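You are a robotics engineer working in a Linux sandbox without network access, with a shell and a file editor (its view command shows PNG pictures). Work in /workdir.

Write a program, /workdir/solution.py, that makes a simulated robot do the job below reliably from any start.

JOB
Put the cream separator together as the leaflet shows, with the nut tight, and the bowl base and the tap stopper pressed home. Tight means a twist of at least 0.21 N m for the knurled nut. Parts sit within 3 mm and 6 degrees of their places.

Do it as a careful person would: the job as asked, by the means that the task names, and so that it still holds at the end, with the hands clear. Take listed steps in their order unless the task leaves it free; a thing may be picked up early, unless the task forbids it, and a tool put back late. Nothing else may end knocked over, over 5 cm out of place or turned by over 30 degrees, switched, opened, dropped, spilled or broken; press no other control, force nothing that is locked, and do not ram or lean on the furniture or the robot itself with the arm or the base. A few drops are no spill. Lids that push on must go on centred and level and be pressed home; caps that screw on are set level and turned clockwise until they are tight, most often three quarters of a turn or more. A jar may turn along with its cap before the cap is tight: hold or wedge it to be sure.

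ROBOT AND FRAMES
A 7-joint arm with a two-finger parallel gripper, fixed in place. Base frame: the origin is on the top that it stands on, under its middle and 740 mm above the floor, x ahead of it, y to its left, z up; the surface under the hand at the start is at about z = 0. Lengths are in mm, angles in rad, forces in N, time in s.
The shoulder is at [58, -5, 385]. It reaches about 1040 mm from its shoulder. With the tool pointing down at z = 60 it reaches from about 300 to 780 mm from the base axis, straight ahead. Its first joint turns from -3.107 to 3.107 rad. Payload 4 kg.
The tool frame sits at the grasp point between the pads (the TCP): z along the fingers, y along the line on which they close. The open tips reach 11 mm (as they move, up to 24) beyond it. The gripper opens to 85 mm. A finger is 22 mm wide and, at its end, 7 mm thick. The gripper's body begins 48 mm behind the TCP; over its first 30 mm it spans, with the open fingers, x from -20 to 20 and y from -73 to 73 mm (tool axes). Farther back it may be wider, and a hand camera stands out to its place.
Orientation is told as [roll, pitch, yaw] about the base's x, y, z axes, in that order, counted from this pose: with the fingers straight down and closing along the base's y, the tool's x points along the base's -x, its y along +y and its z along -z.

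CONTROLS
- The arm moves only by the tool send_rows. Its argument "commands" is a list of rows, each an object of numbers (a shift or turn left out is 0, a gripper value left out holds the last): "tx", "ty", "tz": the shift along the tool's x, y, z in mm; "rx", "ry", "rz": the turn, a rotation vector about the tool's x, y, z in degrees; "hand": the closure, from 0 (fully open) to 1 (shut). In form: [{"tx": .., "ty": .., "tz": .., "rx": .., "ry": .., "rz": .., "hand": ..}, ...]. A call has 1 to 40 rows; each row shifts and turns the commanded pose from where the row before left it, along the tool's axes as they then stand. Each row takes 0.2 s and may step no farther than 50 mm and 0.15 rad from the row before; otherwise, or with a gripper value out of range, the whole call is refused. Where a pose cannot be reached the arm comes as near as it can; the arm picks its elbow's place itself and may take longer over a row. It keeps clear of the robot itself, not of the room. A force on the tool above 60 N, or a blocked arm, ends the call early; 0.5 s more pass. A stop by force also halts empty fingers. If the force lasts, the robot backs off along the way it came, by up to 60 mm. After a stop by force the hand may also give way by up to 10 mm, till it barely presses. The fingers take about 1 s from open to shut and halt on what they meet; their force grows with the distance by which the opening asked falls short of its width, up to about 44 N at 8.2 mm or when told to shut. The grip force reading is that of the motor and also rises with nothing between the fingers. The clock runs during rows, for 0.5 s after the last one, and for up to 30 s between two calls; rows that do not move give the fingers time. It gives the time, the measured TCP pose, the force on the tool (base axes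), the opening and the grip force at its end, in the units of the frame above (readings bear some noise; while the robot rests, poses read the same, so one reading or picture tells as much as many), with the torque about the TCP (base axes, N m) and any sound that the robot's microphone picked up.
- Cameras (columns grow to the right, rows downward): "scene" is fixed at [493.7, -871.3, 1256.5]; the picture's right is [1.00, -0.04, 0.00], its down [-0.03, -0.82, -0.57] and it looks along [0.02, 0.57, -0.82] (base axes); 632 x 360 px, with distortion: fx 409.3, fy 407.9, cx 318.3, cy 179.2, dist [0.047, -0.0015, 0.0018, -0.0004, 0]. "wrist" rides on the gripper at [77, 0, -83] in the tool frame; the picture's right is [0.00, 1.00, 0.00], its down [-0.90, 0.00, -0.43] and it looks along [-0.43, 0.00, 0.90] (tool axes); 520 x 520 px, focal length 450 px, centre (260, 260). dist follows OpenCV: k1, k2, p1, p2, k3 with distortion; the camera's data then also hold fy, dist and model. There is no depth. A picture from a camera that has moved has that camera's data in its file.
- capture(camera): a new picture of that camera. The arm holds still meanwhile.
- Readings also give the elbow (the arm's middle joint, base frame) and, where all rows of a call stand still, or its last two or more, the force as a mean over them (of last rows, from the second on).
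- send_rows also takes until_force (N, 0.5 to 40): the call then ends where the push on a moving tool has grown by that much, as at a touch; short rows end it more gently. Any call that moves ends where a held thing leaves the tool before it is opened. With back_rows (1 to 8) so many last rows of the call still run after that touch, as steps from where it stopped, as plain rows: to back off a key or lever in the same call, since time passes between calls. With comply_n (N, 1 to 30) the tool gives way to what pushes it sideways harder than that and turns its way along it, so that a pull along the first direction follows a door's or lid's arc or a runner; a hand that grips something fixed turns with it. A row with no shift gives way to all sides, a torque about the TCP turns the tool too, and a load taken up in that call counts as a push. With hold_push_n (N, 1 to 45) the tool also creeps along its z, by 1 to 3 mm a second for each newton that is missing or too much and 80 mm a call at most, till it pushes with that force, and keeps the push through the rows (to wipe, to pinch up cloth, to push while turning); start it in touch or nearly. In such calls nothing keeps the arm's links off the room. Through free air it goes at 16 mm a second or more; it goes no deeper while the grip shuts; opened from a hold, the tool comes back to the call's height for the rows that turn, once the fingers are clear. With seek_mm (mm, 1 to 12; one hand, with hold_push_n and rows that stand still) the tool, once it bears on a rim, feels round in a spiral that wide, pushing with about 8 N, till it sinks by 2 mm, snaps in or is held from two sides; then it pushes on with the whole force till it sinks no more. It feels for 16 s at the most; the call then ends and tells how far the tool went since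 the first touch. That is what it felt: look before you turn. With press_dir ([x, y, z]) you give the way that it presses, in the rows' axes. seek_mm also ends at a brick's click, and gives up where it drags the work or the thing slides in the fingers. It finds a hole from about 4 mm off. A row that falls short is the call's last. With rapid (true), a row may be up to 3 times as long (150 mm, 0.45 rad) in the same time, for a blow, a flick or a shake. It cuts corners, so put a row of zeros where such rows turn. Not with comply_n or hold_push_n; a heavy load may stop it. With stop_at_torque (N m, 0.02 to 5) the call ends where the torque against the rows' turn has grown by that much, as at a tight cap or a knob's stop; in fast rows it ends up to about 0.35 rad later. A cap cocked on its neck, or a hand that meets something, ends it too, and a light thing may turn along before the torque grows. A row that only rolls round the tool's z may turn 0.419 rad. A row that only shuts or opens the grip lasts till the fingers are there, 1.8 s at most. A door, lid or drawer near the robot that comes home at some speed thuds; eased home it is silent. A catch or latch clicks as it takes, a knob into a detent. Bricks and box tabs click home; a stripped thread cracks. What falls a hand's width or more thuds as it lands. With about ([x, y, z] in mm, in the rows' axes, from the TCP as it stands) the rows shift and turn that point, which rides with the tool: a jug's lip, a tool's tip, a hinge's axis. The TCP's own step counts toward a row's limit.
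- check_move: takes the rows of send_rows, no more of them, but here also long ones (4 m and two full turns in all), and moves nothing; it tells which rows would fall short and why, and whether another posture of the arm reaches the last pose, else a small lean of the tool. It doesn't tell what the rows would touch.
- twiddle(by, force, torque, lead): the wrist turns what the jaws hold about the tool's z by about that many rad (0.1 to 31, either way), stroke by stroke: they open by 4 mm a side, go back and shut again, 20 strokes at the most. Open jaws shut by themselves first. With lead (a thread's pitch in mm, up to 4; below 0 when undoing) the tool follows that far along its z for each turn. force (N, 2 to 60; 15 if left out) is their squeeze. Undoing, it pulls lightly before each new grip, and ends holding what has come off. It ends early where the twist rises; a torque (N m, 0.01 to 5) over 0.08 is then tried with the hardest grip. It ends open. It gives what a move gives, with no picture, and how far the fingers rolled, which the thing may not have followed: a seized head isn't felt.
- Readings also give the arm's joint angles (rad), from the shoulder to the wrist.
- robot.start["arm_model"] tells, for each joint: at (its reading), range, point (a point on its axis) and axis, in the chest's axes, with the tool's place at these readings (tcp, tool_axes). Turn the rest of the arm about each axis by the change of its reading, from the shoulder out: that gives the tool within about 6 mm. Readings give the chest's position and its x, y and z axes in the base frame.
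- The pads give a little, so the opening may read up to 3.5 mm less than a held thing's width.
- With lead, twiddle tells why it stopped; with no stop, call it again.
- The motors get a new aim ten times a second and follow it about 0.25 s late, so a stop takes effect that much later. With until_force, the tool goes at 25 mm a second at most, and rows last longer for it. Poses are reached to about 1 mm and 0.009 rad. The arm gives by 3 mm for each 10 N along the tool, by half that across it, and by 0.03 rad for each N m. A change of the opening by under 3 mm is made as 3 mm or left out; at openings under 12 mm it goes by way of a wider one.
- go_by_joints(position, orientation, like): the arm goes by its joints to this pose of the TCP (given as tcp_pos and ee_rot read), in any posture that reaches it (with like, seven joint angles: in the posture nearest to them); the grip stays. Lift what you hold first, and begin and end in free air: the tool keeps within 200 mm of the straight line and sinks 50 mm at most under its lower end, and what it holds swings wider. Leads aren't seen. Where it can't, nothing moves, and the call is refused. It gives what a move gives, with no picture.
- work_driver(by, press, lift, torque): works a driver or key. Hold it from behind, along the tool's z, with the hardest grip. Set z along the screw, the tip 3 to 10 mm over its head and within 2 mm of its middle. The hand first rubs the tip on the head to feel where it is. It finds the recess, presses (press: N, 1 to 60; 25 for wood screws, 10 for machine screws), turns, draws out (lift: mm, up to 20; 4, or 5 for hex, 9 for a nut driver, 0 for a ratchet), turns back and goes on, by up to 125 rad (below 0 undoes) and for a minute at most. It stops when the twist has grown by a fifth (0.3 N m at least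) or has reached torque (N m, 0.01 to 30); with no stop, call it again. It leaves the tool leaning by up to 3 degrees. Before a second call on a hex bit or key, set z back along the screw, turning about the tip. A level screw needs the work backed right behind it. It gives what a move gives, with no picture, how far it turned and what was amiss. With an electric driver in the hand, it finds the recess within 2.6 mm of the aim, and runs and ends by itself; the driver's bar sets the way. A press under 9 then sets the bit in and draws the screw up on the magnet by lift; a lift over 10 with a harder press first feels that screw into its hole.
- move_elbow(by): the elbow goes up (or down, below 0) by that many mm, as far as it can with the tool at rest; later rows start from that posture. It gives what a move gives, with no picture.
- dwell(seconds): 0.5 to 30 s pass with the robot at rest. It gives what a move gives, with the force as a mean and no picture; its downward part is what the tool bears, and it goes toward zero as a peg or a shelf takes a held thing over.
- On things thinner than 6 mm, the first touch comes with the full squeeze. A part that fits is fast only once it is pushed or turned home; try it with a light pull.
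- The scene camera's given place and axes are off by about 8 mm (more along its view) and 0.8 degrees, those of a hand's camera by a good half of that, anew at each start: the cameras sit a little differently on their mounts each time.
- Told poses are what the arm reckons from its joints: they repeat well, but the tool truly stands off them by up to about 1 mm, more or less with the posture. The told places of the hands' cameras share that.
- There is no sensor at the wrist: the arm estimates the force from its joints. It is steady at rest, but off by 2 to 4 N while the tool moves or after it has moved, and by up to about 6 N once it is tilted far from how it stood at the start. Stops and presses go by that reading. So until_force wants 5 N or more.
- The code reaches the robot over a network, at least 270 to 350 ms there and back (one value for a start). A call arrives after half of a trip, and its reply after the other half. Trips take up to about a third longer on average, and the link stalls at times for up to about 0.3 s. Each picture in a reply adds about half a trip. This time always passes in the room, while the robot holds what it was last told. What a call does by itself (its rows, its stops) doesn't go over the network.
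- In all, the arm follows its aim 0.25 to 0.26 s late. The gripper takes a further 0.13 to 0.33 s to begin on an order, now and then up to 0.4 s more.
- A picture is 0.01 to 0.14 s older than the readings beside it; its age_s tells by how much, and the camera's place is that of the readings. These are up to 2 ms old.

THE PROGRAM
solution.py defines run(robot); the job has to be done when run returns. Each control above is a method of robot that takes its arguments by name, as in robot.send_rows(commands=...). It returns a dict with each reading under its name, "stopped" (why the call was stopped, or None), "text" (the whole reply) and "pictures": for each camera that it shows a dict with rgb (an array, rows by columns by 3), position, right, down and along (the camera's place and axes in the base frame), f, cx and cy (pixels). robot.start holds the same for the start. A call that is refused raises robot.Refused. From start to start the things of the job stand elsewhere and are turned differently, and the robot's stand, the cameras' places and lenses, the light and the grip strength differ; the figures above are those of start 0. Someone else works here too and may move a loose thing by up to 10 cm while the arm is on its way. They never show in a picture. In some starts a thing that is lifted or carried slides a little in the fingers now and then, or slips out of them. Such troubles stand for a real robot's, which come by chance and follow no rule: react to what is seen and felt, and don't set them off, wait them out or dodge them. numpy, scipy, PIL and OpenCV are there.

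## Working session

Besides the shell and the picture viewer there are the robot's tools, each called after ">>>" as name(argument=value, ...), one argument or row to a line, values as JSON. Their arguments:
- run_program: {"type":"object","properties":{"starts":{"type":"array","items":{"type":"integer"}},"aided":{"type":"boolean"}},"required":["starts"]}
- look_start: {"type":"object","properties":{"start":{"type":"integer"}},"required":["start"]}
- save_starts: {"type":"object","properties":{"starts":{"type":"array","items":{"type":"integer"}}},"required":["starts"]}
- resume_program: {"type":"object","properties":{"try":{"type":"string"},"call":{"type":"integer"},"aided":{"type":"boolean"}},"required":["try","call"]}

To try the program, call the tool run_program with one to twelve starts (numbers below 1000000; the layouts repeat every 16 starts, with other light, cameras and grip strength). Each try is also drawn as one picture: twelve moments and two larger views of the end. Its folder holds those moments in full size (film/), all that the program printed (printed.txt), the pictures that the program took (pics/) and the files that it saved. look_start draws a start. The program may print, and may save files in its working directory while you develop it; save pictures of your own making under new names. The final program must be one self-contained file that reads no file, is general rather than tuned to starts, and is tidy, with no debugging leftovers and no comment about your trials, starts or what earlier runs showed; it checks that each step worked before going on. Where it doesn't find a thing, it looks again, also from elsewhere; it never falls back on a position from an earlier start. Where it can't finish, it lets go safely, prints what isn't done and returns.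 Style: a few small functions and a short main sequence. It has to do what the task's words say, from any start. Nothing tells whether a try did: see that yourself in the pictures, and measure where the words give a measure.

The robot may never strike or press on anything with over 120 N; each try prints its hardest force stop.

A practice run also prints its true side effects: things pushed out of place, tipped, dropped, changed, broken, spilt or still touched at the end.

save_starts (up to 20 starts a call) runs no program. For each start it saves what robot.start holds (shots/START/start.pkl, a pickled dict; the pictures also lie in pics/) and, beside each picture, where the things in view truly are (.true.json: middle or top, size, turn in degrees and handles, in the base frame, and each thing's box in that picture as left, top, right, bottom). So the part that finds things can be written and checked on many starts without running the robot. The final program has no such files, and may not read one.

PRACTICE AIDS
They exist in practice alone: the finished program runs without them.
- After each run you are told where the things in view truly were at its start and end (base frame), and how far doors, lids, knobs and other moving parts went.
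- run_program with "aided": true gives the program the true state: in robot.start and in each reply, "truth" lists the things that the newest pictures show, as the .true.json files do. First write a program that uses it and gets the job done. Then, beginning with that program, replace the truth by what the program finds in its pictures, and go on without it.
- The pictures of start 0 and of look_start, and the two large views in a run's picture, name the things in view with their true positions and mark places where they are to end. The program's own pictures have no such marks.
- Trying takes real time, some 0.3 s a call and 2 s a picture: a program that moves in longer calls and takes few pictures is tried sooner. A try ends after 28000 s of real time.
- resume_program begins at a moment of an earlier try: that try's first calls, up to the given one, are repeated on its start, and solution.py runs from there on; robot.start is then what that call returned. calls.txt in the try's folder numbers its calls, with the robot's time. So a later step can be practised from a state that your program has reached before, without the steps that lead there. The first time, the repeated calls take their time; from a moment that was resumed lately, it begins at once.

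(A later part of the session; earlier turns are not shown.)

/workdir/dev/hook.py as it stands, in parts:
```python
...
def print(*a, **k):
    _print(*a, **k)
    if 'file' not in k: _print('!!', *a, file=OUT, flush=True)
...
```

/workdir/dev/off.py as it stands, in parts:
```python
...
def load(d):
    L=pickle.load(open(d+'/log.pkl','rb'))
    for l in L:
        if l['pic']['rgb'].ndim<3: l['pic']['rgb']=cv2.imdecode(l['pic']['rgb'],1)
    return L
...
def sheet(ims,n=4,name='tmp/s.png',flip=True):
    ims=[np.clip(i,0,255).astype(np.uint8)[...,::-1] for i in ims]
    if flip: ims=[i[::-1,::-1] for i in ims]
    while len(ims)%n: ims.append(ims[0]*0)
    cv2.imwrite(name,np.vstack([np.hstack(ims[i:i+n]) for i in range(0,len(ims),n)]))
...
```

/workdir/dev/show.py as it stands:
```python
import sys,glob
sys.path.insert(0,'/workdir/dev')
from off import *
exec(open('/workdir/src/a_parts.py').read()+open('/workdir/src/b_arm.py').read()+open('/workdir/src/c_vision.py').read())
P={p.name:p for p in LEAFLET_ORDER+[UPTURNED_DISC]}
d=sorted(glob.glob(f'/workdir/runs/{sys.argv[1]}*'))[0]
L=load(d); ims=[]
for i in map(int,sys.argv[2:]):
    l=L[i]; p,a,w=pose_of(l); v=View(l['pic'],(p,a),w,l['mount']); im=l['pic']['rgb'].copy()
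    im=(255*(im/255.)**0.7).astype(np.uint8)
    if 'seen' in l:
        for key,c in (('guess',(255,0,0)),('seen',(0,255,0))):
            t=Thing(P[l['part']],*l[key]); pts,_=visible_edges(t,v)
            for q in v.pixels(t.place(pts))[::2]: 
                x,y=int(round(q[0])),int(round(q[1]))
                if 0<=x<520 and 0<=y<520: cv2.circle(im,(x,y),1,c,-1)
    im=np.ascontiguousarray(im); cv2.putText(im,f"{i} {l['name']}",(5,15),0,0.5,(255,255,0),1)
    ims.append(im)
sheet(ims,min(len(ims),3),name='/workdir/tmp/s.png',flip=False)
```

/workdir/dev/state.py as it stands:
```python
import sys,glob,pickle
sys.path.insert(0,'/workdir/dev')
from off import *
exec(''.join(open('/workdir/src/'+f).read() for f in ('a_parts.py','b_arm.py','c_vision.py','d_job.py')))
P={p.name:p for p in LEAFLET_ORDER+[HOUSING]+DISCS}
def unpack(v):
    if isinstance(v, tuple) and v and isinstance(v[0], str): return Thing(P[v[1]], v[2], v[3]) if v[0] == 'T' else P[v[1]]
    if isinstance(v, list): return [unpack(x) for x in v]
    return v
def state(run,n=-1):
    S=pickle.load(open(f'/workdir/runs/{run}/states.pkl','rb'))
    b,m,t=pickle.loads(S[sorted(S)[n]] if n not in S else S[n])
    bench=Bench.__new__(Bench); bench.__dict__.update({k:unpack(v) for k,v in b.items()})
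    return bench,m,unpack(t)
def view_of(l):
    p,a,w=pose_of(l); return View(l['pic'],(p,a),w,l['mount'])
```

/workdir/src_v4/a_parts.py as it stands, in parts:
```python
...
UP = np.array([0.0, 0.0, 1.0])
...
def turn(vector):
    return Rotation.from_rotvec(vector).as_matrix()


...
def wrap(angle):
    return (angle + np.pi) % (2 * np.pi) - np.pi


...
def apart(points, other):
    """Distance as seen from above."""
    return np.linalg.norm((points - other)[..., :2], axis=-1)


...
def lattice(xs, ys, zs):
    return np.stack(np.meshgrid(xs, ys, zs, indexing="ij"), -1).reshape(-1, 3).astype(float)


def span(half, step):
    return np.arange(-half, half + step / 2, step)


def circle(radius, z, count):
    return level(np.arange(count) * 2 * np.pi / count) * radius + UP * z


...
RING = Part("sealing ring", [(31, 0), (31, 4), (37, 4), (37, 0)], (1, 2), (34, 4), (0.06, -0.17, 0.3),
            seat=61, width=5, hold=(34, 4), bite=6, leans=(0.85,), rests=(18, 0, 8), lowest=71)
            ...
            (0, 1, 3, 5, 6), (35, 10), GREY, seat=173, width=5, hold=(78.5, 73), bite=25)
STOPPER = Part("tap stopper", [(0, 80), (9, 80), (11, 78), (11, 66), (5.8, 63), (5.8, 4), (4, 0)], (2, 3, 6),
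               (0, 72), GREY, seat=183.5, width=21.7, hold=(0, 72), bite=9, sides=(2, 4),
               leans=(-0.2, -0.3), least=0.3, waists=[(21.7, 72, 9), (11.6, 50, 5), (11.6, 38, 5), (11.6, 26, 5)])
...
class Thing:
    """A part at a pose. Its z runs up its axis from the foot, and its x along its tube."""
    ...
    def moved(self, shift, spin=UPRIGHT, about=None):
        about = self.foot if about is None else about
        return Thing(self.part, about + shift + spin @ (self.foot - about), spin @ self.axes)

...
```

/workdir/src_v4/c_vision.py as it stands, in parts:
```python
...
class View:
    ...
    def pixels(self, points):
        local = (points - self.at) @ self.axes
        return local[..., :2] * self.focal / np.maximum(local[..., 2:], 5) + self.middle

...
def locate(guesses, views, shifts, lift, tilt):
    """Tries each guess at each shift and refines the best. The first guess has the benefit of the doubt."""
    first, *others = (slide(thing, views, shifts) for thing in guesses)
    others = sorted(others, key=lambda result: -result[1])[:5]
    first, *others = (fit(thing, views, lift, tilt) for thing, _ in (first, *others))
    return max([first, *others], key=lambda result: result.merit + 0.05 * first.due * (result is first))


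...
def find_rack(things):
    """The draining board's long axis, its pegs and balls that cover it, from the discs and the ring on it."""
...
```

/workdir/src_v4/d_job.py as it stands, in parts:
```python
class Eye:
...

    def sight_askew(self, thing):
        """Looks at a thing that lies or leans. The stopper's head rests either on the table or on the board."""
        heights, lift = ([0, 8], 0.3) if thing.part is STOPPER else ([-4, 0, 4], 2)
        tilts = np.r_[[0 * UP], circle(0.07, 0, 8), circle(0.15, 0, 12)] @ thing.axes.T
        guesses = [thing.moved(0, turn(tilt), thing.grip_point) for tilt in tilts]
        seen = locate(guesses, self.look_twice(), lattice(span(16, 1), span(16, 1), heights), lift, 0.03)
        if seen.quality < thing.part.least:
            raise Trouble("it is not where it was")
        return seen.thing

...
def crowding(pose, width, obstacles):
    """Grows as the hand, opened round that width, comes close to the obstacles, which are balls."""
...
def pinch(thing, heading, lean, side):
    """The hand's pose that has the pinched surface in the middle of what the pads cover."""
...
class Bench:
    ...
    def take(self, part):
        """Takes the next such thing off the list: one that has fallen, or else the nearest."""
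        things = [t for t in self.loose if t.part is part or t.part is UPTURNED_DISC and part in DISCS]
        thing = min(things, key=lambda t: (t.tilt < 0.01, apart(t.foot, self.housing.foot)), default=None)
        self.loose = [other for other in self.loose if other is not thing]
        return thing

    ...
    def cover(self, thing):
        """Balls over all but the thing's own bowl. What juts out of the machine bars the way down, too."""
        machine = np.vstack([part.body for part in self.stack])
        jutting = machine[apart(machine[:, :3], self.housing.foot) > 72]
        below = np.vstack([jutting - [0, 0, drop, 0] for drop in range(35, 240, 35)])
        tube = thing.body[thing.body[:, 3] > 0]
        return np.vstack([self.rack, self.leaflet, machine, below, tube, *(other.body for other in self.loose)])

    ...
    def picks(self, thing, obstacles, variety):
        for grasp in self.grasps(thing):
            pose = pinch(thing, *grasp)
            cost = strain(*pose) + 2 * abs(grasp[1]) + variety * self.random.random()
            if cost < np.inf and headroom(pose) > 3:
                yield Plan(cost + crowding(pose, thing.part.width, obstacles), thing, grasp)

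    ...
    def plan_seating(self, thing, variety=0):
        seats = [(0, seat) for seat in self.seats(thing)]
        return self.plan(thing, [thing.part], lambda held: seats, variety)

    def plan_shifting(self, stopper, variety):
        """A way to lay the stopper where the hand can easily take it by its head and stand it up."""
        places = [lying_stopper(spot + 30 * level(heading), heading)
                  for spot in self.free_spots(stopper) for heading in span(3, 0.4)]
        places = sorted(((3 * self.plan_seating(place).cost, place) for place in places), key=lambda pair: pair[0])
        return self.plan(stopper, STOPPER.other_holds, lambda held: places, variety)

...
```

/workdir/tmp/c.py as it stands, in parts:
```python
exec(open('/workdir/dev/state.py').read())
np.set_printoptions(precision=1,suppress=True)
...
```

View /workdir/tmp/s.png

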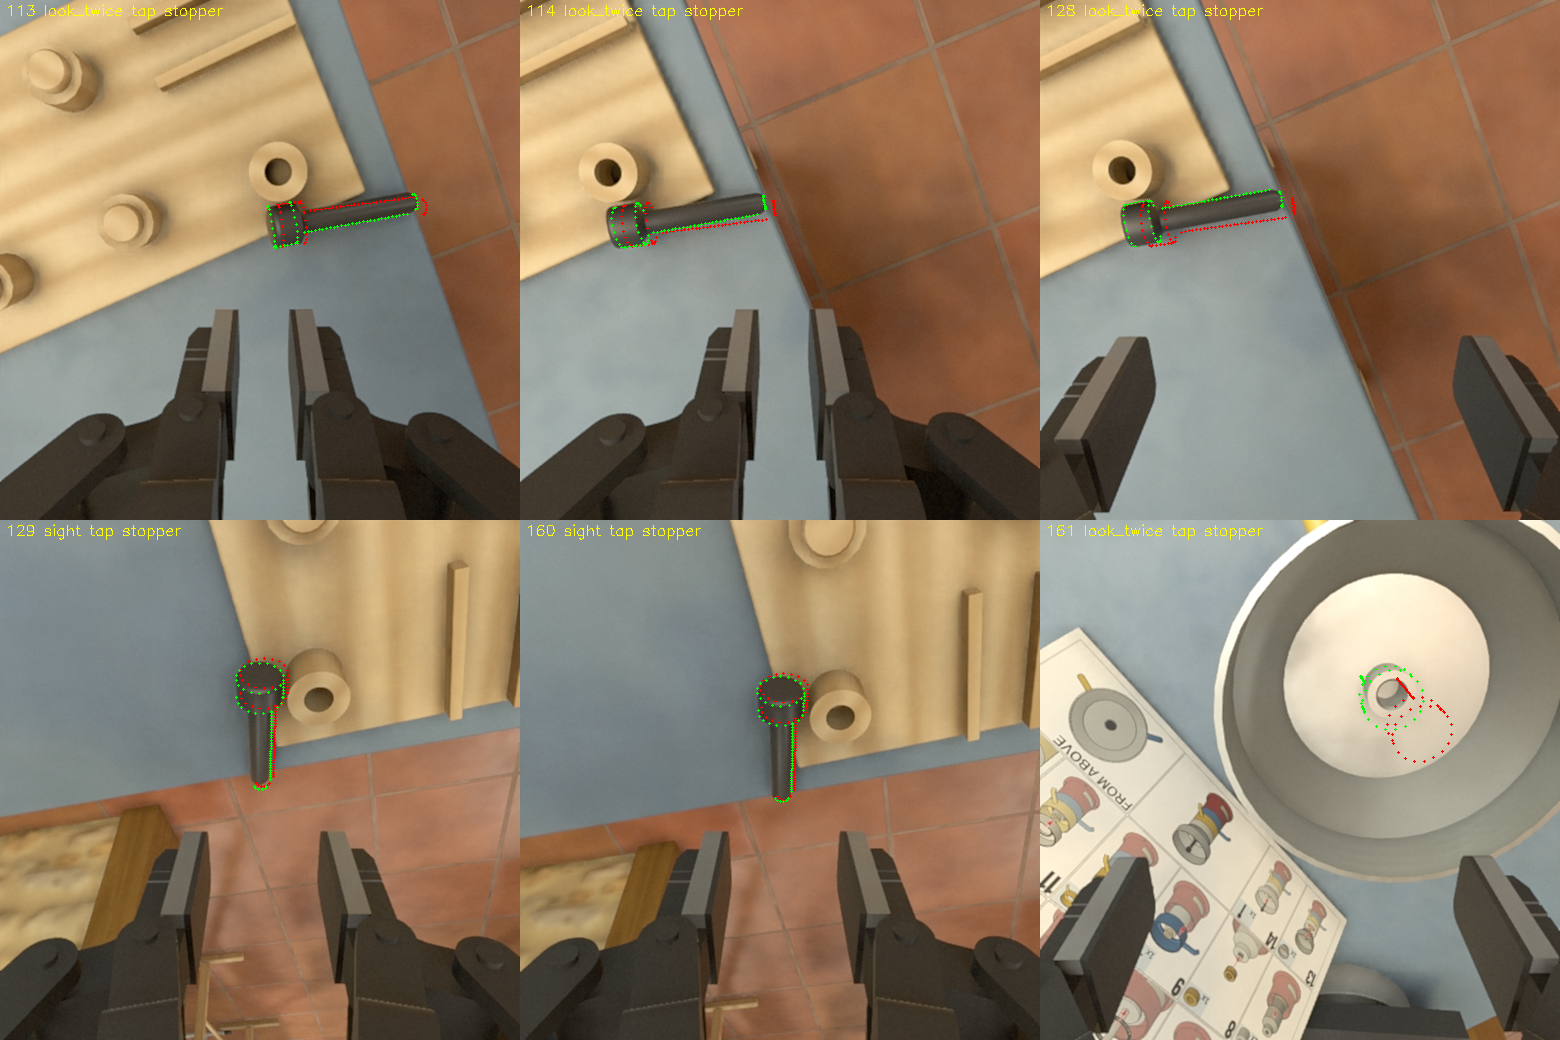

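```bash
cd /workdir; cat tmp/c.py; cat > tmp/d.py <<'E'
import sys; sys.path.insert(0,'/workdir/dev')
from state import *
np.set_printoptions(precision=2,suppress=True)
run='053_start61'
bench,m,todo=state(run,-1)
L=load('/workdir/runs/'+run)
ims=[]
for i in (113,129,160):
    l=L[i]; v=view_of(l); im=l['pic']['rgb'].copy()
    for b in bench.rack:
        q=v.pixels(b[:3]); r=b[3]*450/((b[:3]-v.at)@v.axes[:,2])
        cv2.circle(im,tuple(q.astype(int).tolist()),max(1,int(r)),(255,0,0),1)
    ims.append(im)
sheet(ims,3,name='/workdir/tmp/s.png',flip=False)
for i in (114,128,159):
    t=Thing(STOPPER,*L[i]['seen']); print(i,t.foot,t.grip_point,t.tilt)
    bench.loose=[]
    for var in (0,1):
        p=bench.plan_seating(t,var); print(' seat',p.cost,p.grasp, p.thing and crowding(pinch(p.thing,*p.grasp),p.thing.part.width,bench.cover(t)))
    obs=bench.cover(t)
    for hold in STOPPER.other_holds:
        ps=sorted(bench.picks(replace(t,part=hold),obs,0),key=lambda p:p.cost)[:4]
        print('  hold',hold.hold,[(round(p.cost,1),round(p.grasp[1],1)) for p in ps])
    p=bench.plan_shifting(t,0); print(' shift',p.cost,p.grasp,p.thing.part.hold,p.goal.middle)
E
python3 tmp/d.py
```

```text
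exec(open('/workdir/dev/state.py').read())
np.set_printoptions(precision=1,suppress=True)
def show(name,p,t0):
    if p.thing is None: print(name,'NONE'); return
    e=carrying(p.thing.relative_to(pinch(p.thing,*p.grasp)),p.goal)
    print(f"{name:28s} {time.time()-t0:.0f}s cost {p.cost:.1f} hold {p.thing.part.hold[1]} lean {p.grasp[1]:.2f}->{tool_angles(e[1])[1]:.2f} roll {tool_angles(e[1])[2]:.2f} tilt {p.goal.tilt:.2f}/{p.thing.part.steady:.2f} fall {p.goal.bottom:.0f} at {p.goal.middle}",flush=True)
run=sys.argv[1]
S=sorted(pickle.load(open(f'runs/{run}/states.pkl','rb')))
for k,part in enumerate(LEAFLET_ORDER):
    if part is DISC and k>3 or part is TOP_DISC: continue
    b,m,todo=state(run,k); t=b.take(part)
    if part is STOPPER:
        t0=time.time(); show('stopper seat',b.plan_seating(t),t0); t0=time.time(); p=b.plan_shifting(t,0); show('stopper shift',p,t0); show('then',b.plan_seating(p.goal),t0); continue
    spot=b.free_spots(t)[0]
    for tilt in {BASE:[1.9],RING:[0.5],DISTRIBUTOR:[1.95],DISC:[.5,2.3,np.pi],HOOD:[1.57,np.pi],NUT:[1.57,np.pi],FLOAT:[2.2],TANK:[2.1,np.pi]}.get(part,[np.pi]):
        u=Thing(part,0*UP,turn(level(1.0*k)*tilt)) if not (part is DISC and tilt>2) else Thing(UPTURNED_DISC,0*UP,turn(level(1.0*k)*(np.pi-tilt)))
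        u=u.laid_at(spot); t0=time.time(); show(f'{part.name} {tilt:.2f}',b.plan_righting(u,0),t0)
    if part is NUT:
        u=b.tight_nut; u=u.moved(0,FLIP,u.middle); t0=time.time(); show('nut on spindle',b.plan_righting(u,0),t0)
114 [ 181.59 -374.85    6.72] [ 242.04 -335.99   11.09] 1.5100765999325065
 seat 14.215889032478426 (np.float64(0.5714119522508246), -0.3, 1) 12.03954761914781
 seat 15.187661333484037 (np.float64(0.5714119522508246), -0.3, 1) 12.03954761914781
  hold (0, 72) [(np.float64(10.9), np.float64(-0.6)), (np.float64(11.1), np.float64(-0.5)), (np.float64(11.2), np.float64(-0.7)), (np.float64(11.2), np.float64(-0.6))]
  hold (0, 50) [(np.float64(7.9), np.float64(-0.5)), (np.float64(8.0), np.float64(-0.7)), (np.float64(8.0), np.float64(-0.8)), (np.float64(8.2), np.float64(-0.6))]
  hold (0, 38) [(np.float64(6.6), np.float64(-0.6)), (np.float64(6.6), np.float64(-0.7)), (np.float64(6.6), np.float64(-0.5)), (np.float64(6.6), np.float64(-0.5))]
  hold (0, 26) [(np.float64(5.1), np.float64(-0.5)), (np.float64(5.1), np.float64(-0.5)), (np.float64(5.1), np.float64(-0.4)), (np.float64(5.2), np.float64(-0.6))]
 shift 10.593473404936585 (np.float64(0.5714119522508246), np.float64(-0.49999999999999933), 1) (0, 26) [539.8  210.88   8.44]
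128 [ 181.57 -376.85    9.  ] [ 241.79 -338.64   18.81] 1.434082445592057
 seat 6.604953612982059 (np.float64(0.5653861011140755), -0.3, 1) 4.617944137191727
 seat 7.044992047983645 (np.float64(0.5653861011140755), -0.2, 1) 4.882857165068777
  hold (0, 72) [(np.float64(5.4), np.float64(-0.3)), (np.float64(5.5), np.float64(-0.4)), (np.float64(5.5), np.float64(-0.3)), (np.float64(5.5), np.float64(-0.2))]
  hold (0, 50) [(np.float64(3.4), np.float64(-0.4)), (np.float64(3.5), np.float64(-0.5)), (np.float64(3.9), np.float64(-0.6)), (np.float64(4.0), np.float64(-0.3))]
  hold (0, 38) [(np.float64(2.5), np.float64(-0.3)), (np.float64(2.6), np.float64(-0.2)), (np.float64(2.6), np.float64(-0.4)), (np.float64(2.6), np.float64(-0.4))]
  hold (0, 26) [(np.float64(1.8), np.float64(-0.3)), (np.float64(1.9), np.float64(-0.2)), (np.float64(2.0), np.float64(-0.4)), (np.float64(2.1), np.float64(-0.5))]
 shift 8.101290195750993 (np.float64(0.5653861011140755), np.float64(-0.39999999999999925), 1) (0, 38) [539.8  210.88   8.44]
159 [ 184.51 -375.26    5.4 ] [ 243.42 -336.16   19.  ] 1.3808042724024292
 seat 6.429479709436467 (np.float64(0.5860063394212467), -0.3, 1) 4.563304917554526
 seat 6.880376180416287 (np.float64(0.5860063394212467), -0.2, 1) 4.806396155768286
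  hold (0, 72) [(np.float64(5.3), np.float64(-0.3)), (np.float64(5.4), np.float64(-0.2)), (np.float64(5.4), np.float64(-0.4)), (np.float64(5.4), np.float64(-0.3))]
  hold (0, 50) [(np.float64(4.6), np.float64(-0.5)), (np.float64(4.7), np.float64(-0.6)), (np.float64(4.7), np.float64(-0.4)), (np.float64(4.9), np.float64(-0.6))]
  hold (0, 38) [(np.float64(3.6), np.float64(-0.5)), (np.float64(3.7), np.float64(-0.6)), (np.float64(3.7), np.float64(-0.4)), (np.float64(3.8), np.float64(-0.3))]
  hold (0, 26) [(np.float64(4.0), np.float64(-0.3)), (np.float64(4.1), np.float64(-0.4)), (np.float64(4.2), np.float64(-0.2)), (np.float64(4.4), np.float64(-0.5))]
 shift 9.152835864427674 (np.float64(0.5860063394212467), np.float64(-0.49999999999999933), 1) (0, 38) [ 241.   -152.53    8.44]
```

View /workdir/tmp/s.png

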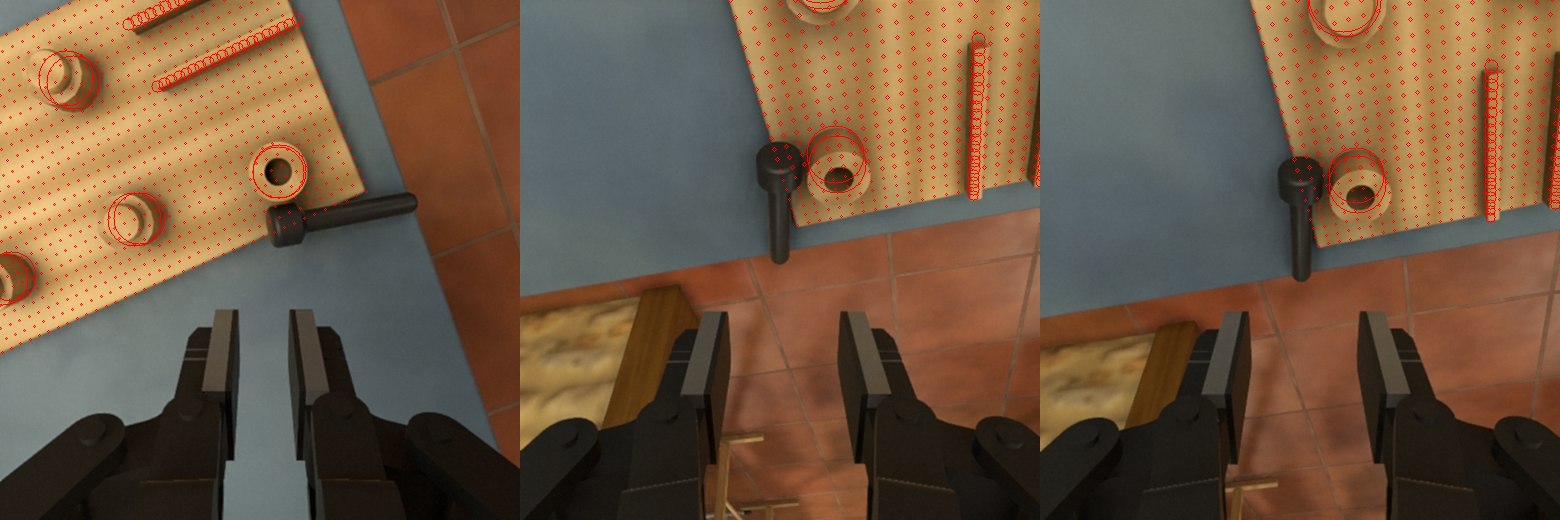

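```bash
cd /workdir; grep -n -i "socket\|racked" src_v3/*.py src_v2/*.py | head -20; grep -h -A6 "== sealing ring" runs/053_start6[1-4]/dev.txt | cut -c1-200; python3 - <<'E'
import sys; sys.path.insert(0,'/workdir/dev')
from state import *
for s in range(61,73):
    b,m,t=state(f'053_start{s}',1); r=b.take(RING); print(s, r.foot.round(), b.pegs[-1].round(), apart(r.foot,b.pegs[-1]).round())
E
```

```text
src_v3/d_job.py:223:        racked = thing.part is RING and not thing.is_flat
src_v3/d_job.py:224:        headings = self.rack_heading + np.radians(range(0, 360, 180 if racked else 15))
== sealing ring #67 t=143.5 real=318 cpu=44
  [24] #72 loose q=0.77/0.77 d=[-2.  -1.3  0. ] turn=[0. 0. 0.] at=[ 310.3 -415.5   18. ] 
  picked cost=34.9 swing=1.84 lean=0.85 side=1 hold=4 w=4.8
  [25] #80 held q=0.71/0.79 d=[-1.4 -4.8  0. ] turn=[-0. -0.  0.] at=[510.6  41.9 170.1] 
    #82 send [7] p=[547.3, 42.3, 90.9] F=[-0.3, 0.0, 0.7] w=4.8    stopped in row 12: force
  lowered ok swing=1.52 lean=0.85 dz=6.5 miss=[-0.7  0.5]
  [27] #90 seated q=0.76/0.76 d=[ 0.7  0.7 -1.3] turn=[-0.5  0.9  0. ] at=[512.9  47.2  60.1] 
--
== sealing ring #71 t=156.2 real=284 cpu=37
  [24] #76 loose q=0.70/0.70 d=[-0.1 -0.  -0. ] turn=[-0.  0.  0.] at=[ 274.  -446.9   18. ] 
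  picked cost=33.9 swing=1.91 lean=0.85 side=1 hold=4 w=5.8
  [25] #84 held q=0.59/0.76 d=[-1.6  1.5  3.2] turn=[-0.1  0.2  0. ] at=[475.2  12.7 173. ] 
    #86 send [7] p=[512.3, -0.9, 90.1] F=[-0.6, 1.2, 4.0] w=5.8    stopped in row 12: force
  lowered ok swing=1.58 lean=0.85 dz=10.5 miss=[-0.5 -0.8]
  [27] #94 seated q=0.69/0.74 d=[ 0.8 -1.1 -0.9] turn=[-0.5  1.3 -0. ] at=[478.   10.1  60.1] 
--
== sealing ring #69 t=145.2 real=290 cpu=40
  [24] #74 loose q=0.72/0.72 d=[-0.4  0.8 -0. ] turn=[-0.  0. -0.] at=[ 335.1 -392.3   18. ] 
  picked cost=34.1 swing=1.77 lean=0.85 side=1 hold=4 w=5.6
  [25] #82 held q=0.64/0.80 d=[-2.7  0.2  0. ] turn=[-0. -0.  0.] at=[509.6  46.8 169.5] 
    #84 send [7] p=[549.2, 37.0, 88.6] F=[0.9, -0.4, 2.6] w=5.6    stopped in row 12: force
  lowered ok swing=1.52 lean=0.85 dz=4.8 miss=[-0.2  0.4]
  [27] #92 seated q=0.68/0.72 d=[ 1.3 -1.1  1.3] turn=[ 0.6  2.9 -0. ] at=[513.6  45.5  62.2] 
--
== sealing ring #87 t=208.9 real=401 cpu=94
  [32] #92 loose q=0.76/0.76 d=[ 0.7 -0.6  0. ] turn=[0. 0. 0.] at=[ 334.  -416.1   18. ] 
  picked cost=33.1 swing=1.82 lean=0.85 side=1 hold=4 w=5.3
  [33] #100 held q=0.71/0.81 d=[-1.7 -0.6  0. ] turn=[-0.  0.  0.] at=[511.8  45.9 168.8] 
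    #102 send [7] p=[545.8, 29.5, 89.8] F=[2.5, 1.5, 0.4] w=5.3    stopped in row 12: force
  lowered ok swing=1.30 lean=0.85 dz=6.8 miss=[ 0.  -0.4]
  [35] #110 seated q=0.70/0.74 d=[ 0.1 -0.1 -0.4] turn=[ 0.2  1.9 -0. ] at=[512.8  46.5  60.2] 
61 [ 312. -414.   18.] [ 254. -361.   18.] 79.0
62 [ 274. -447.   18.] [ 218. -391.   18.] 79.0
63 [ 335. -393.   18.] [ 278. -339.   18.] 79.0
64 [ 333. -416.   18.] [ 275. -363.   18.] 79.0
65 [ 314. -421.   18.] [ 259. -365.   18.] 79.0
66 [516. -70.  18.] [438. -67.  18.] 79.0
67 [ 325. -384.   18.] [ 273. -325.   18.] 79.0
68 [ 332. -411.   18.] [ 276. -355.   18.] 79.0
69 [ 323. -406.   18.] [ 267. -350.   18.] 79.0
70 [ 303. -409.   18.] [ 247. -353.   18.] 79.0
71 [ 338. -426.   18.] [ 281. -372.   18.] 78.0
72 [ 323. -429.   18.] [ 268. -372.   18.] 79.0
```

```bash
cd /workdir; cat > tmp/e.py <<'E'
import sys; sys.path.insert(0,'/workdir/dev')
from state import *
for s in range(61,73):
    b,m,t=state(f'053_start{s}',1); r=b.take(RING)
    f=turn(UP*b.rack_heading); c=b.pegs[:16].mean(0)
    if 'new' in sys.argv:
        b2,_,_=state(f'053_start{s}',0); b.rack_heading,b.pegs,b.rack=find_rack(b2.loose)
    p=b.plan_seating(r)
    print(s, np.degrees(wrap(p.grasp[0]-b.rack_heading)).round(), p.grasp[2], round(p.cost,1), round(crowding(pinch(p.thing,*p.grasp),5,b.cover(r)),1), ((r.foot-c)@f).round(), end=' | ')
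    out=[]
    for k in (3,10):
        b,m,t=state(f'053_start{s}',k)
        if 'new' in sys.argv: b.rack_heading,b.pegs,b.rack=find_rack(b2.loose)
        r=b.take(t[0]); p=b.plan_seating(r); out.append((round(p.cost,2), np.degrees(wrap(p.grasp[0]-b.rack_heading)).round()))
    print(np.array(out).tolist())
E
python3 tmp/e.py; grep -h "picked" runs/043*/dev.txt 2>/dev/null | head -3; grep -h -A4 "== sealing ring" runs/04[0-2]*/dev.txt | grep "picked\|held" | head -20
```

```text
61 -180.0 1 34.9 2.2 [195.  33.   4.] | [[23.42, 135.0], [1.83, 105.0]]
62 -180.0 1 33.9 2.2 [195.  33.   4.] | [[21.93, 135.0], [1.72, 105.0]]
63 -180.0 1 34.1 2.2 [195.  33.   4.] | [[23.06, 135.0], [1.73, 105.0]]
64 -180.0 1 33.1 2.3 [195.  33.   4.] | [[21.45, 135.0], [1.62, 105.0]]
65 -180.0 1 33.3 2.2 [195.  33.   4.] | [[21.75, 135.0], [1.67, 105.0]]
66 -180.0 1 32.6 2.2 [195.  33.   4.] | [[21.2, 135.0], [1.75, 105.0]]
67 -180.0 1 34.9 2.2 [195.  33.   4.] | [[23.06, 135.0], [1.87, 105.0]]
68 -180.0 1 33.6 2.2 [195.  33.   4.] | [[22.37, 135.0], [1.81, 105.0]]
69 -180.0 1 33.2 2.2 [195.  33.   4.] | [[21.69, 135.0], [1.62, 105.0]]
70 0.0 -1 34.3 2.3 [195.  33.   4.] | [[22.74, 135.0], [1.72, 105.0]]
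71 -180.0 1 33.8 2.3 [195.  32.   4.] | [[22.81, 135.0], [1.76, 105.0]]
72 -180.0 1 33.2 2.2 [195.  33.   4.] | [[22.16, 135.0], [1.73, 105.0]]
  picked cost=34.1 swing=1.82 lean=0.85 side=1 hold=4 w=5.7
  picked cost=35.2 swing=1.80 lean=0.85 side=1 hold=4 w=5.6
  [38] #125 held q=0.61/0.73 d=[-1.  -1.8  0.5] turn=[-5.4 -1.2  0. ] at=[510.5  44.3 170.4] err [-2.5  1.5 -1.6] tilt 2
  picked cost=33.9 swing=-1.45 lean=0.85 side=-1 hold=4 w=5.5
  [25] #81 held q=0.68/0.82 d=[-2.7 -1.7  0. ] turn=[ 0. -0.  0.] at=[510.5  43.9 169.4] err [-2.5 -2.1 -2.6] tilt 4
  picked cost=34.2 swing=1.77 lean=0.85 side=1 hold=4 w=5.5
  [38] #124 held q=0.65/0.81 d=[-1.2 -2.2  0. ] turn=[-0. -0.  0.] at=[511.8  42.5 170. ] err [-2.2 -0.5 -2. ] tilt 3
  picked cost=34.0 swing=1.78 lean=0.85 side=1 hold=4 w=5.6
  [25] #81 held q=0.61/0.80 d=[ 0.1 -3.3  3.3] turn=[-0.1  0.1  0. ] at=[512.   42.9 174.4] err [ 0.  -0.1  1.4] tilt 3
  picked cost=34.7 swing=1.81 lean=0.85 side=1 hold=4 w=5.5
  [25] #81 held q=0.65/0.81 d=[-0.2 -2.2  3. ] turn=[-0.   0.2 -0. ] at=[512.2  44.4 172.6] err [-0.8  0.4  1.6] tilt 3
  picked cost=33.3 swing=1.79 lean=0.85 side=1 hold=4 w=5.2
  [25] #80 held q=0.56/0.80 d=[-0.5 -2.   3.9] turn=[-0.1  0.1 -0. ] at=[512.2  45.  173.2] err [-0.8 -0.   2.2] tilt 4
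  picked cost=34.1 swing=-1.37 lean=0.85 side=-1 hold=4 w=5.5
  [25] #85 held q=0.41/0.74 d=[-1.7  2.2  1.8] turn=[8.4 0.2 0. ] at=[512.   50.2 171.6] err [-1.  -1.1 -0.4] tilt 5
  picked cost=32.8 swing=1.73 lean=0.85 side=1 hold=4 w=5.6
  [33] #99 held q=0.58/0.74 d=[-1.1 -0.4  5. ] turn=[-2.9 -0.5  0. ] at=[513.1  45.4 173.5] err [-0.9 -0.5  2.5] tilt 4
  picked cost=34.4 swing=1.84 lean=0.85 side=1 hold=4 w=5.5
  [38] #123 held q=0.64/0.76 d=[-2.5  0.2  0. ] turn=[-0.  0.  0.] at=[509.2  47.4 170.8] err [-2.8  1.4 -2.2] tilt 4
  picked cost=33.6 swing=1.77 lean=0.85 side=1 hold=4 w=5.7
```

```bash
cd /workdir; cat > tmp/f.py <<'E'
import sys; sys.path.insert(0,'/workdir/dev')
from state import *
np.set_printoptions(precision=1,suppress=True)
for s in range(61,73):
    L=load(f'/workdir/runs/053_start{s}')
    idx=[i for i,l in enumerate(L) if l.get('kind')=='sight_askew' and l['part']=='tap stopper']
    for i in idx[::2][:4]:
        g=Thing(STOPPER,*L[i]['guess']); old=Thing(STOPPER,*L[i]['seen'])
        V=[view_of(L[i]),view_of(L[i+1])]
        third=[view_of(L[i+2])] if L[i+2].get('kind')=='sight' else []
        tilts = np.r_[[0 * UP], circle(0.07, 0, 8), circle(0.15, 0, 12)] @ g.axes.T
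        guesses = [g.moved(0, turn(t), g.grip_point) for t in tilts]
        out=[]
        for vs in (V,V+third):
            r=locate(guesses,vs,lattice(span(16,1),span(16,1),[-4,0,4,8]),2,0.03)
            out.append(f"{len(vs)}v head {r.thing.grip_point} foot z {r.thing.foot[2]:.1f} q {r.quality:.2f}")
        base=V[1].at-V[0].at
        print(s,i,f"along {abs(base@g.axes[:,2])/90:.2f} old {old.grip_point} {old.foot[2]:.1f} |",' | '.join(out),flush=True)
E
python3 tmp/f.py
```

```text
61 113 along 1.00 old [ 242.  -336.    11.1] 6.7 | 2v head [ 242.8 -335.8   16.8] foot z 9.3 q 0.57 | 2v head [ 242.8 -335.8   16.8] foot z 9.3 q 0.57
61 127 along 0.98 old [ 241.8 -338.6   18.8] 9.0 | 2v head [ 242.  -338.4   15.6] foot z 8.3 q 0.54 | 3v head [ 241.8 -338.4   15.1] foot z 3.9 q 0.42
61 142 along 0.97 old [ 242.6 -336.1   11.1] 7.0 | 2v head [ 242.  -337.    20.5] foot z 6.0 q 0.62 | 2v head [ 242.  -337.    20.5] foot z 6.0 q 0.62
61 158 along 0.97 old [ 243.4 -336.2   19. ] 5.4 | 2v head [ 243.4 -336.2   19. ] foot z 5.4 q 0.64 | 3v head [ 243.4 -336.2   19.4] foot z 5.4 q 0.48
62 96 along 0.40 old [ 189.9 -340.1   11.1] 15.8 | 2v head [ 189.9 -340.1   11.5] foot z 15.6 q 0.71 | 3v head [ 189.9 -340.1   11.6] foot z 15.4 q 0.73
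62 100 along 0.95 old [ 664.7 -111.4   11. ] 5.2 | 2v head [ 664.7 -111.4   10.3] foot z 5.0 q 0.66 | 3v head [ 664.8 -111.4   10.7] foot z 5.9 q 0.71
63 96 along 0.08 old [ 149.9 -211.    11.2] 6.0 | 2v head [ 149.9 -211.1   11.7] foot z 6.0 q 0.70 | 3v head [ 149.8 -211.    11.4] foot z 6.1 q 0.69
63 100 along 0.86 old [577.2 212.4  11. ] 5.2 | 2v head [577.2 212.5  10.6] foot z 5.2 q 0.65 | 3v head [577.1 212.5  11.2] foot z 6.1 q 0.69
64 117 along 0.62 old [ 200.7 -326.4   11.1] 6.0 | 2v head [ 200.7 -326.5   11.8] foot z 6.1 q 0.72 | 3v head [ 200.7 -326.4   10.8] foot z 6.0 q 0.75
65 107 along 0.79 old [ 149.9 -263.5   11.1] 6.1 | 2v head [ 149.9 -263.7   11.4] foot z 6.2 q 0.63 | 3v head [ 149.9 -263.5   11.2] foot z 6.0 q 0.67
66 95 along 0.17 old [ 328.2 -101.1   11.2] 6.4 | 2v head [ 328.3 -101.1   11.9] foot z 6.4 q 0.72 | 3v head [ 328.4 -101.1   11.8] foot z 6.4 q 0.72
67 109 along 0.97 old [ 169.8 -322.3   11. ] 5.9 | 2v head [ 170.  -323.    13.1] foot z 5.1 q 0.63 | 3v head [ 169.9 -322.8   11.8] foot z 6.1 q 0.62
67 124 along 0.21 old [ 398.6 -184.2   19. ] 13.4 | 2v head [ 398.6 -184.2   19. ] foot z 13.4 q 0.63 | 3v head [ 398.5 -184.3   18.7] foot z 13.5 q 0.65
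67 139 along 0.20 old [ 398.  -185.2   18.9] 13.9 | 2v head [ 397.9 -185.2   18.7] foot z 13.9 q 0.64 | 3v head [ 398.  -185.2   18.9] foot z 13.7 q 0.65
67 154 along 0.21 old [ 397.2 -186.3   18.9] 13.1 | 2v head [ 397.2 -186.3   18.4] foot z 13.2 q 0.64 | 3v head [ 397.1 -186.2   18.3] foot z 13.3 q 0.64
68 110 along 0.72 old [ 193.8 -351.7   11.4] 15.8 | 2v head [ 193.9 -351.7   12. ] foot z 16.8 q 0.59 | 3v head [ 193.9 -351.8   11.5] foot z 17.1 q 0.60
69 94 along 0.94 old [ 503.7 -311.7   11. ] 6.1 | 2v head [ 503.7 -311.7   11.3] foot z 6.1 q 0.69 | 3v head [ 503.7 -311.8   10.9] foot z 6.0 q 0.71
69 98 along 0.72 old [394.5 -90.8  11. ] 6.3 | 2v head [394.6 -90.8  11.5] foot z 6.5 q 0.69 | 3v head [394.7 -90.8  11.9] foot z 6.8 q 0.71
70 98 along 0.61 old [ 156.9 -343.2   11. ] 5.8 | 2v head [ 156.9 -343.2   10.9] foot z 5.8 q 0.69 | 3v head [ 157.  -343.3   10.9] foot z 6.0 q 0.74
71 107 along 0.07 old [ 278.8 -413.5   19.1] 13.1 | 2v head [ 278.8 -413.5   19.4] foot z 13.1 q 0.61 | 3v head [ 278.8 -413.5   19.1] foot z 13.2 q 0.63
72 94 along 0.31 old [301.8 -66.6  11. ] 4.6 | 2v head [301.5 -66.8   9.8] foot z 5.9 q 0.58 | 3v head [301.4 -66.9   8.9] foot z 2.9 q 0.52
72 99 along 0.90 old [ 404.  -131.2   10.9] 15.6 | 2v head [ 406.  -144.7    9.3] foot z 5.5 q 0.48 | 3v head [ 406.3 -146.8   10.4] foot z 7.2 q 0.46
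72 114 along 0.94 old [392.3 -68.2  11. ] 6.4 | 2v head [392.2 -68.2  10.7] foot z 6.4 q 0.68 | 3v head [392.2 -68.3  10.6] foot z 5.3 q 0.70
```

```bash
cd /workdir; sed -n '/== tap stopper/,$p' runs/053_start67/dev.txt | cut -c1-220 | grep -v seated; python3 dev/show.py 053_start67 125 126 141 156
```

```text
== tap stopper #524 t=1073.8 real=2161 cpu=108
  [110] #530 askew q=0.23/0.65 d=[-5.7  4.2 -0. ] turn=[ 0.  -0.5 -1.2] at=[ 240.3 -308.8    5.9] 
  [111] #533 loose q=0.64/0.64 d=[-0.2 -0.7 -0. ] turn=[ 0.  -0.1  0.4] at=[ 240.  -309.1    6. ] 
  picked cost=2.1 swing=-1.92 lean=-0.30 side=1 hold=72 w=21.6
    #539 send [] p=[342.4, -143.4, 345.5] F=[-0.6, -1.1, -2.9] w=10.4 thud, thud   stopped in row 22: the held thing left the tool
!! tap stopper: it slipped out of the fingers
loose 1/1  stopper[ 457 -238    5]/85
  [125] #577 askew q=0.63/0.63 d=[-5.   6.1  8. ] turn=[ 0.1 -0.2  2. ] at=[ 453.6 -230.4   13.4] 
  [126] #580 loose q=0.63/0.63 d=[-0.1  0.  -0. ] turn=[-0.  -0.1  0.1] at=[ 453.5 -230.3   13.4] 
    #582 send [8] p=[411.9, -195.8, 49.2] F=[-1.4, -1.7, -2.3] w=22.7    stopped in row 11: the force on the tool passed its limit at 60 N (the readings are from after the stop)
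!! tap stopper: the fingers met something on their way down
    #605 go_b [[520.0, 0.0, 380.0], [0, 0, 3.141592653589793], [0, 0.3, 0, 1.6, 0, 1.25, 0]] p=[520.3, -0.4, 379.8] F=[-1.2, -0.2, -1.3] w=85.1   [0.066, 0.379, 0.099, 1.47, -0.035, 1.29, 0.038] None
loose 1/1  stopper[ 453 -238    5]/85
  [140] #623 askew q=0.48/0.63 d=[-2.1  5.1  7.9] turn=[-0.3 -0.5  1.6] at=[ 452.7 -231.7   13.9] 
  [141] #626 loose q=0.65/0.65 d=[-0.1 -0.  -0. ] turn=[-0.  -0.  -0.2] at=[ 452.5 -231.9   13.9] 
    #628 send [8] p=[412.0, -197.2, 45.5] F=[-0.4, -1.3, -2.2] w=22.7    stopped in row 11: force
!! tap stopper: the fingers met something on their way down
loose 1/1  stopper[ 453 -238    5]/85
  [155] #666 askew q=0.64/0.64 d=[-2.8  4.1  7.9] turn=[0.1 0.  0.9] at=[ 451.3 -233.5   13.1] 
  [156] #669 loose q=0.62/0.62 d=[-0.4  0.2  0. ] turn=[-0. -0. -0.] at=[ 450.8 -233.3   13.1] 
  picked cost=9.7 swing=-0.18 lean=0.20 side=1 hold=72 w=22.1 goal=[627.7 -76.1   8.4] tilt=1.49 fall=-0
  [157] #676 held q=0.69/0.76 d=[0.  1.6 0. ] turn=[ 0.9  0.1 -0.5] at=[621.5 -34.8 273.8] 
    #678 send [7] p=[634.1, -114.0, 28.8] F=[-1.0, -0.8, -1.1] w=22.1    stopped in row 28: force
  lowered ok swing=1.95 lean=0.19 dz=0.1 miss=[-0.1  1. ]
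  [159] #686 askew q=0.67/0.67 d=[5.  1.9 0. ] turn=[0.3 0.2 1.9] at=[623.5 -35.4   5.7] 
  [160] #689 loose q=0.72/0.72 d=[-0.1 -0.1 -0. ] turn=[0.1 0.  0. ] at=[623.3 -35.4   5.8] 
  picked cost=2.9 swing=-1.30 lean=-0.20 side=1 hold=72 w=21.6
  [161] #696 held q=0.64/0.65 d=[0.1 0.9 0. ] turn=[-0.5  0.1  0. ] at=[514.7  46.8 265.8] 
    #698 send [7] p=[513.3, 28.4, 261.1] F=[1.4, -2.4, -0.1] w=21.6    stopped in row 9: force
  lowered ok swing=1.48 lean=1.31 dz=0.6 miss=[0.  0.3]
    #709 send [40] p=[516.2, 46.6, 287.3] F=[-2.0, -1.3, 1.3] w=0.0 snap   stopped in row 7: force
end #713 t=1497.7 real=2596 cpu=160
```

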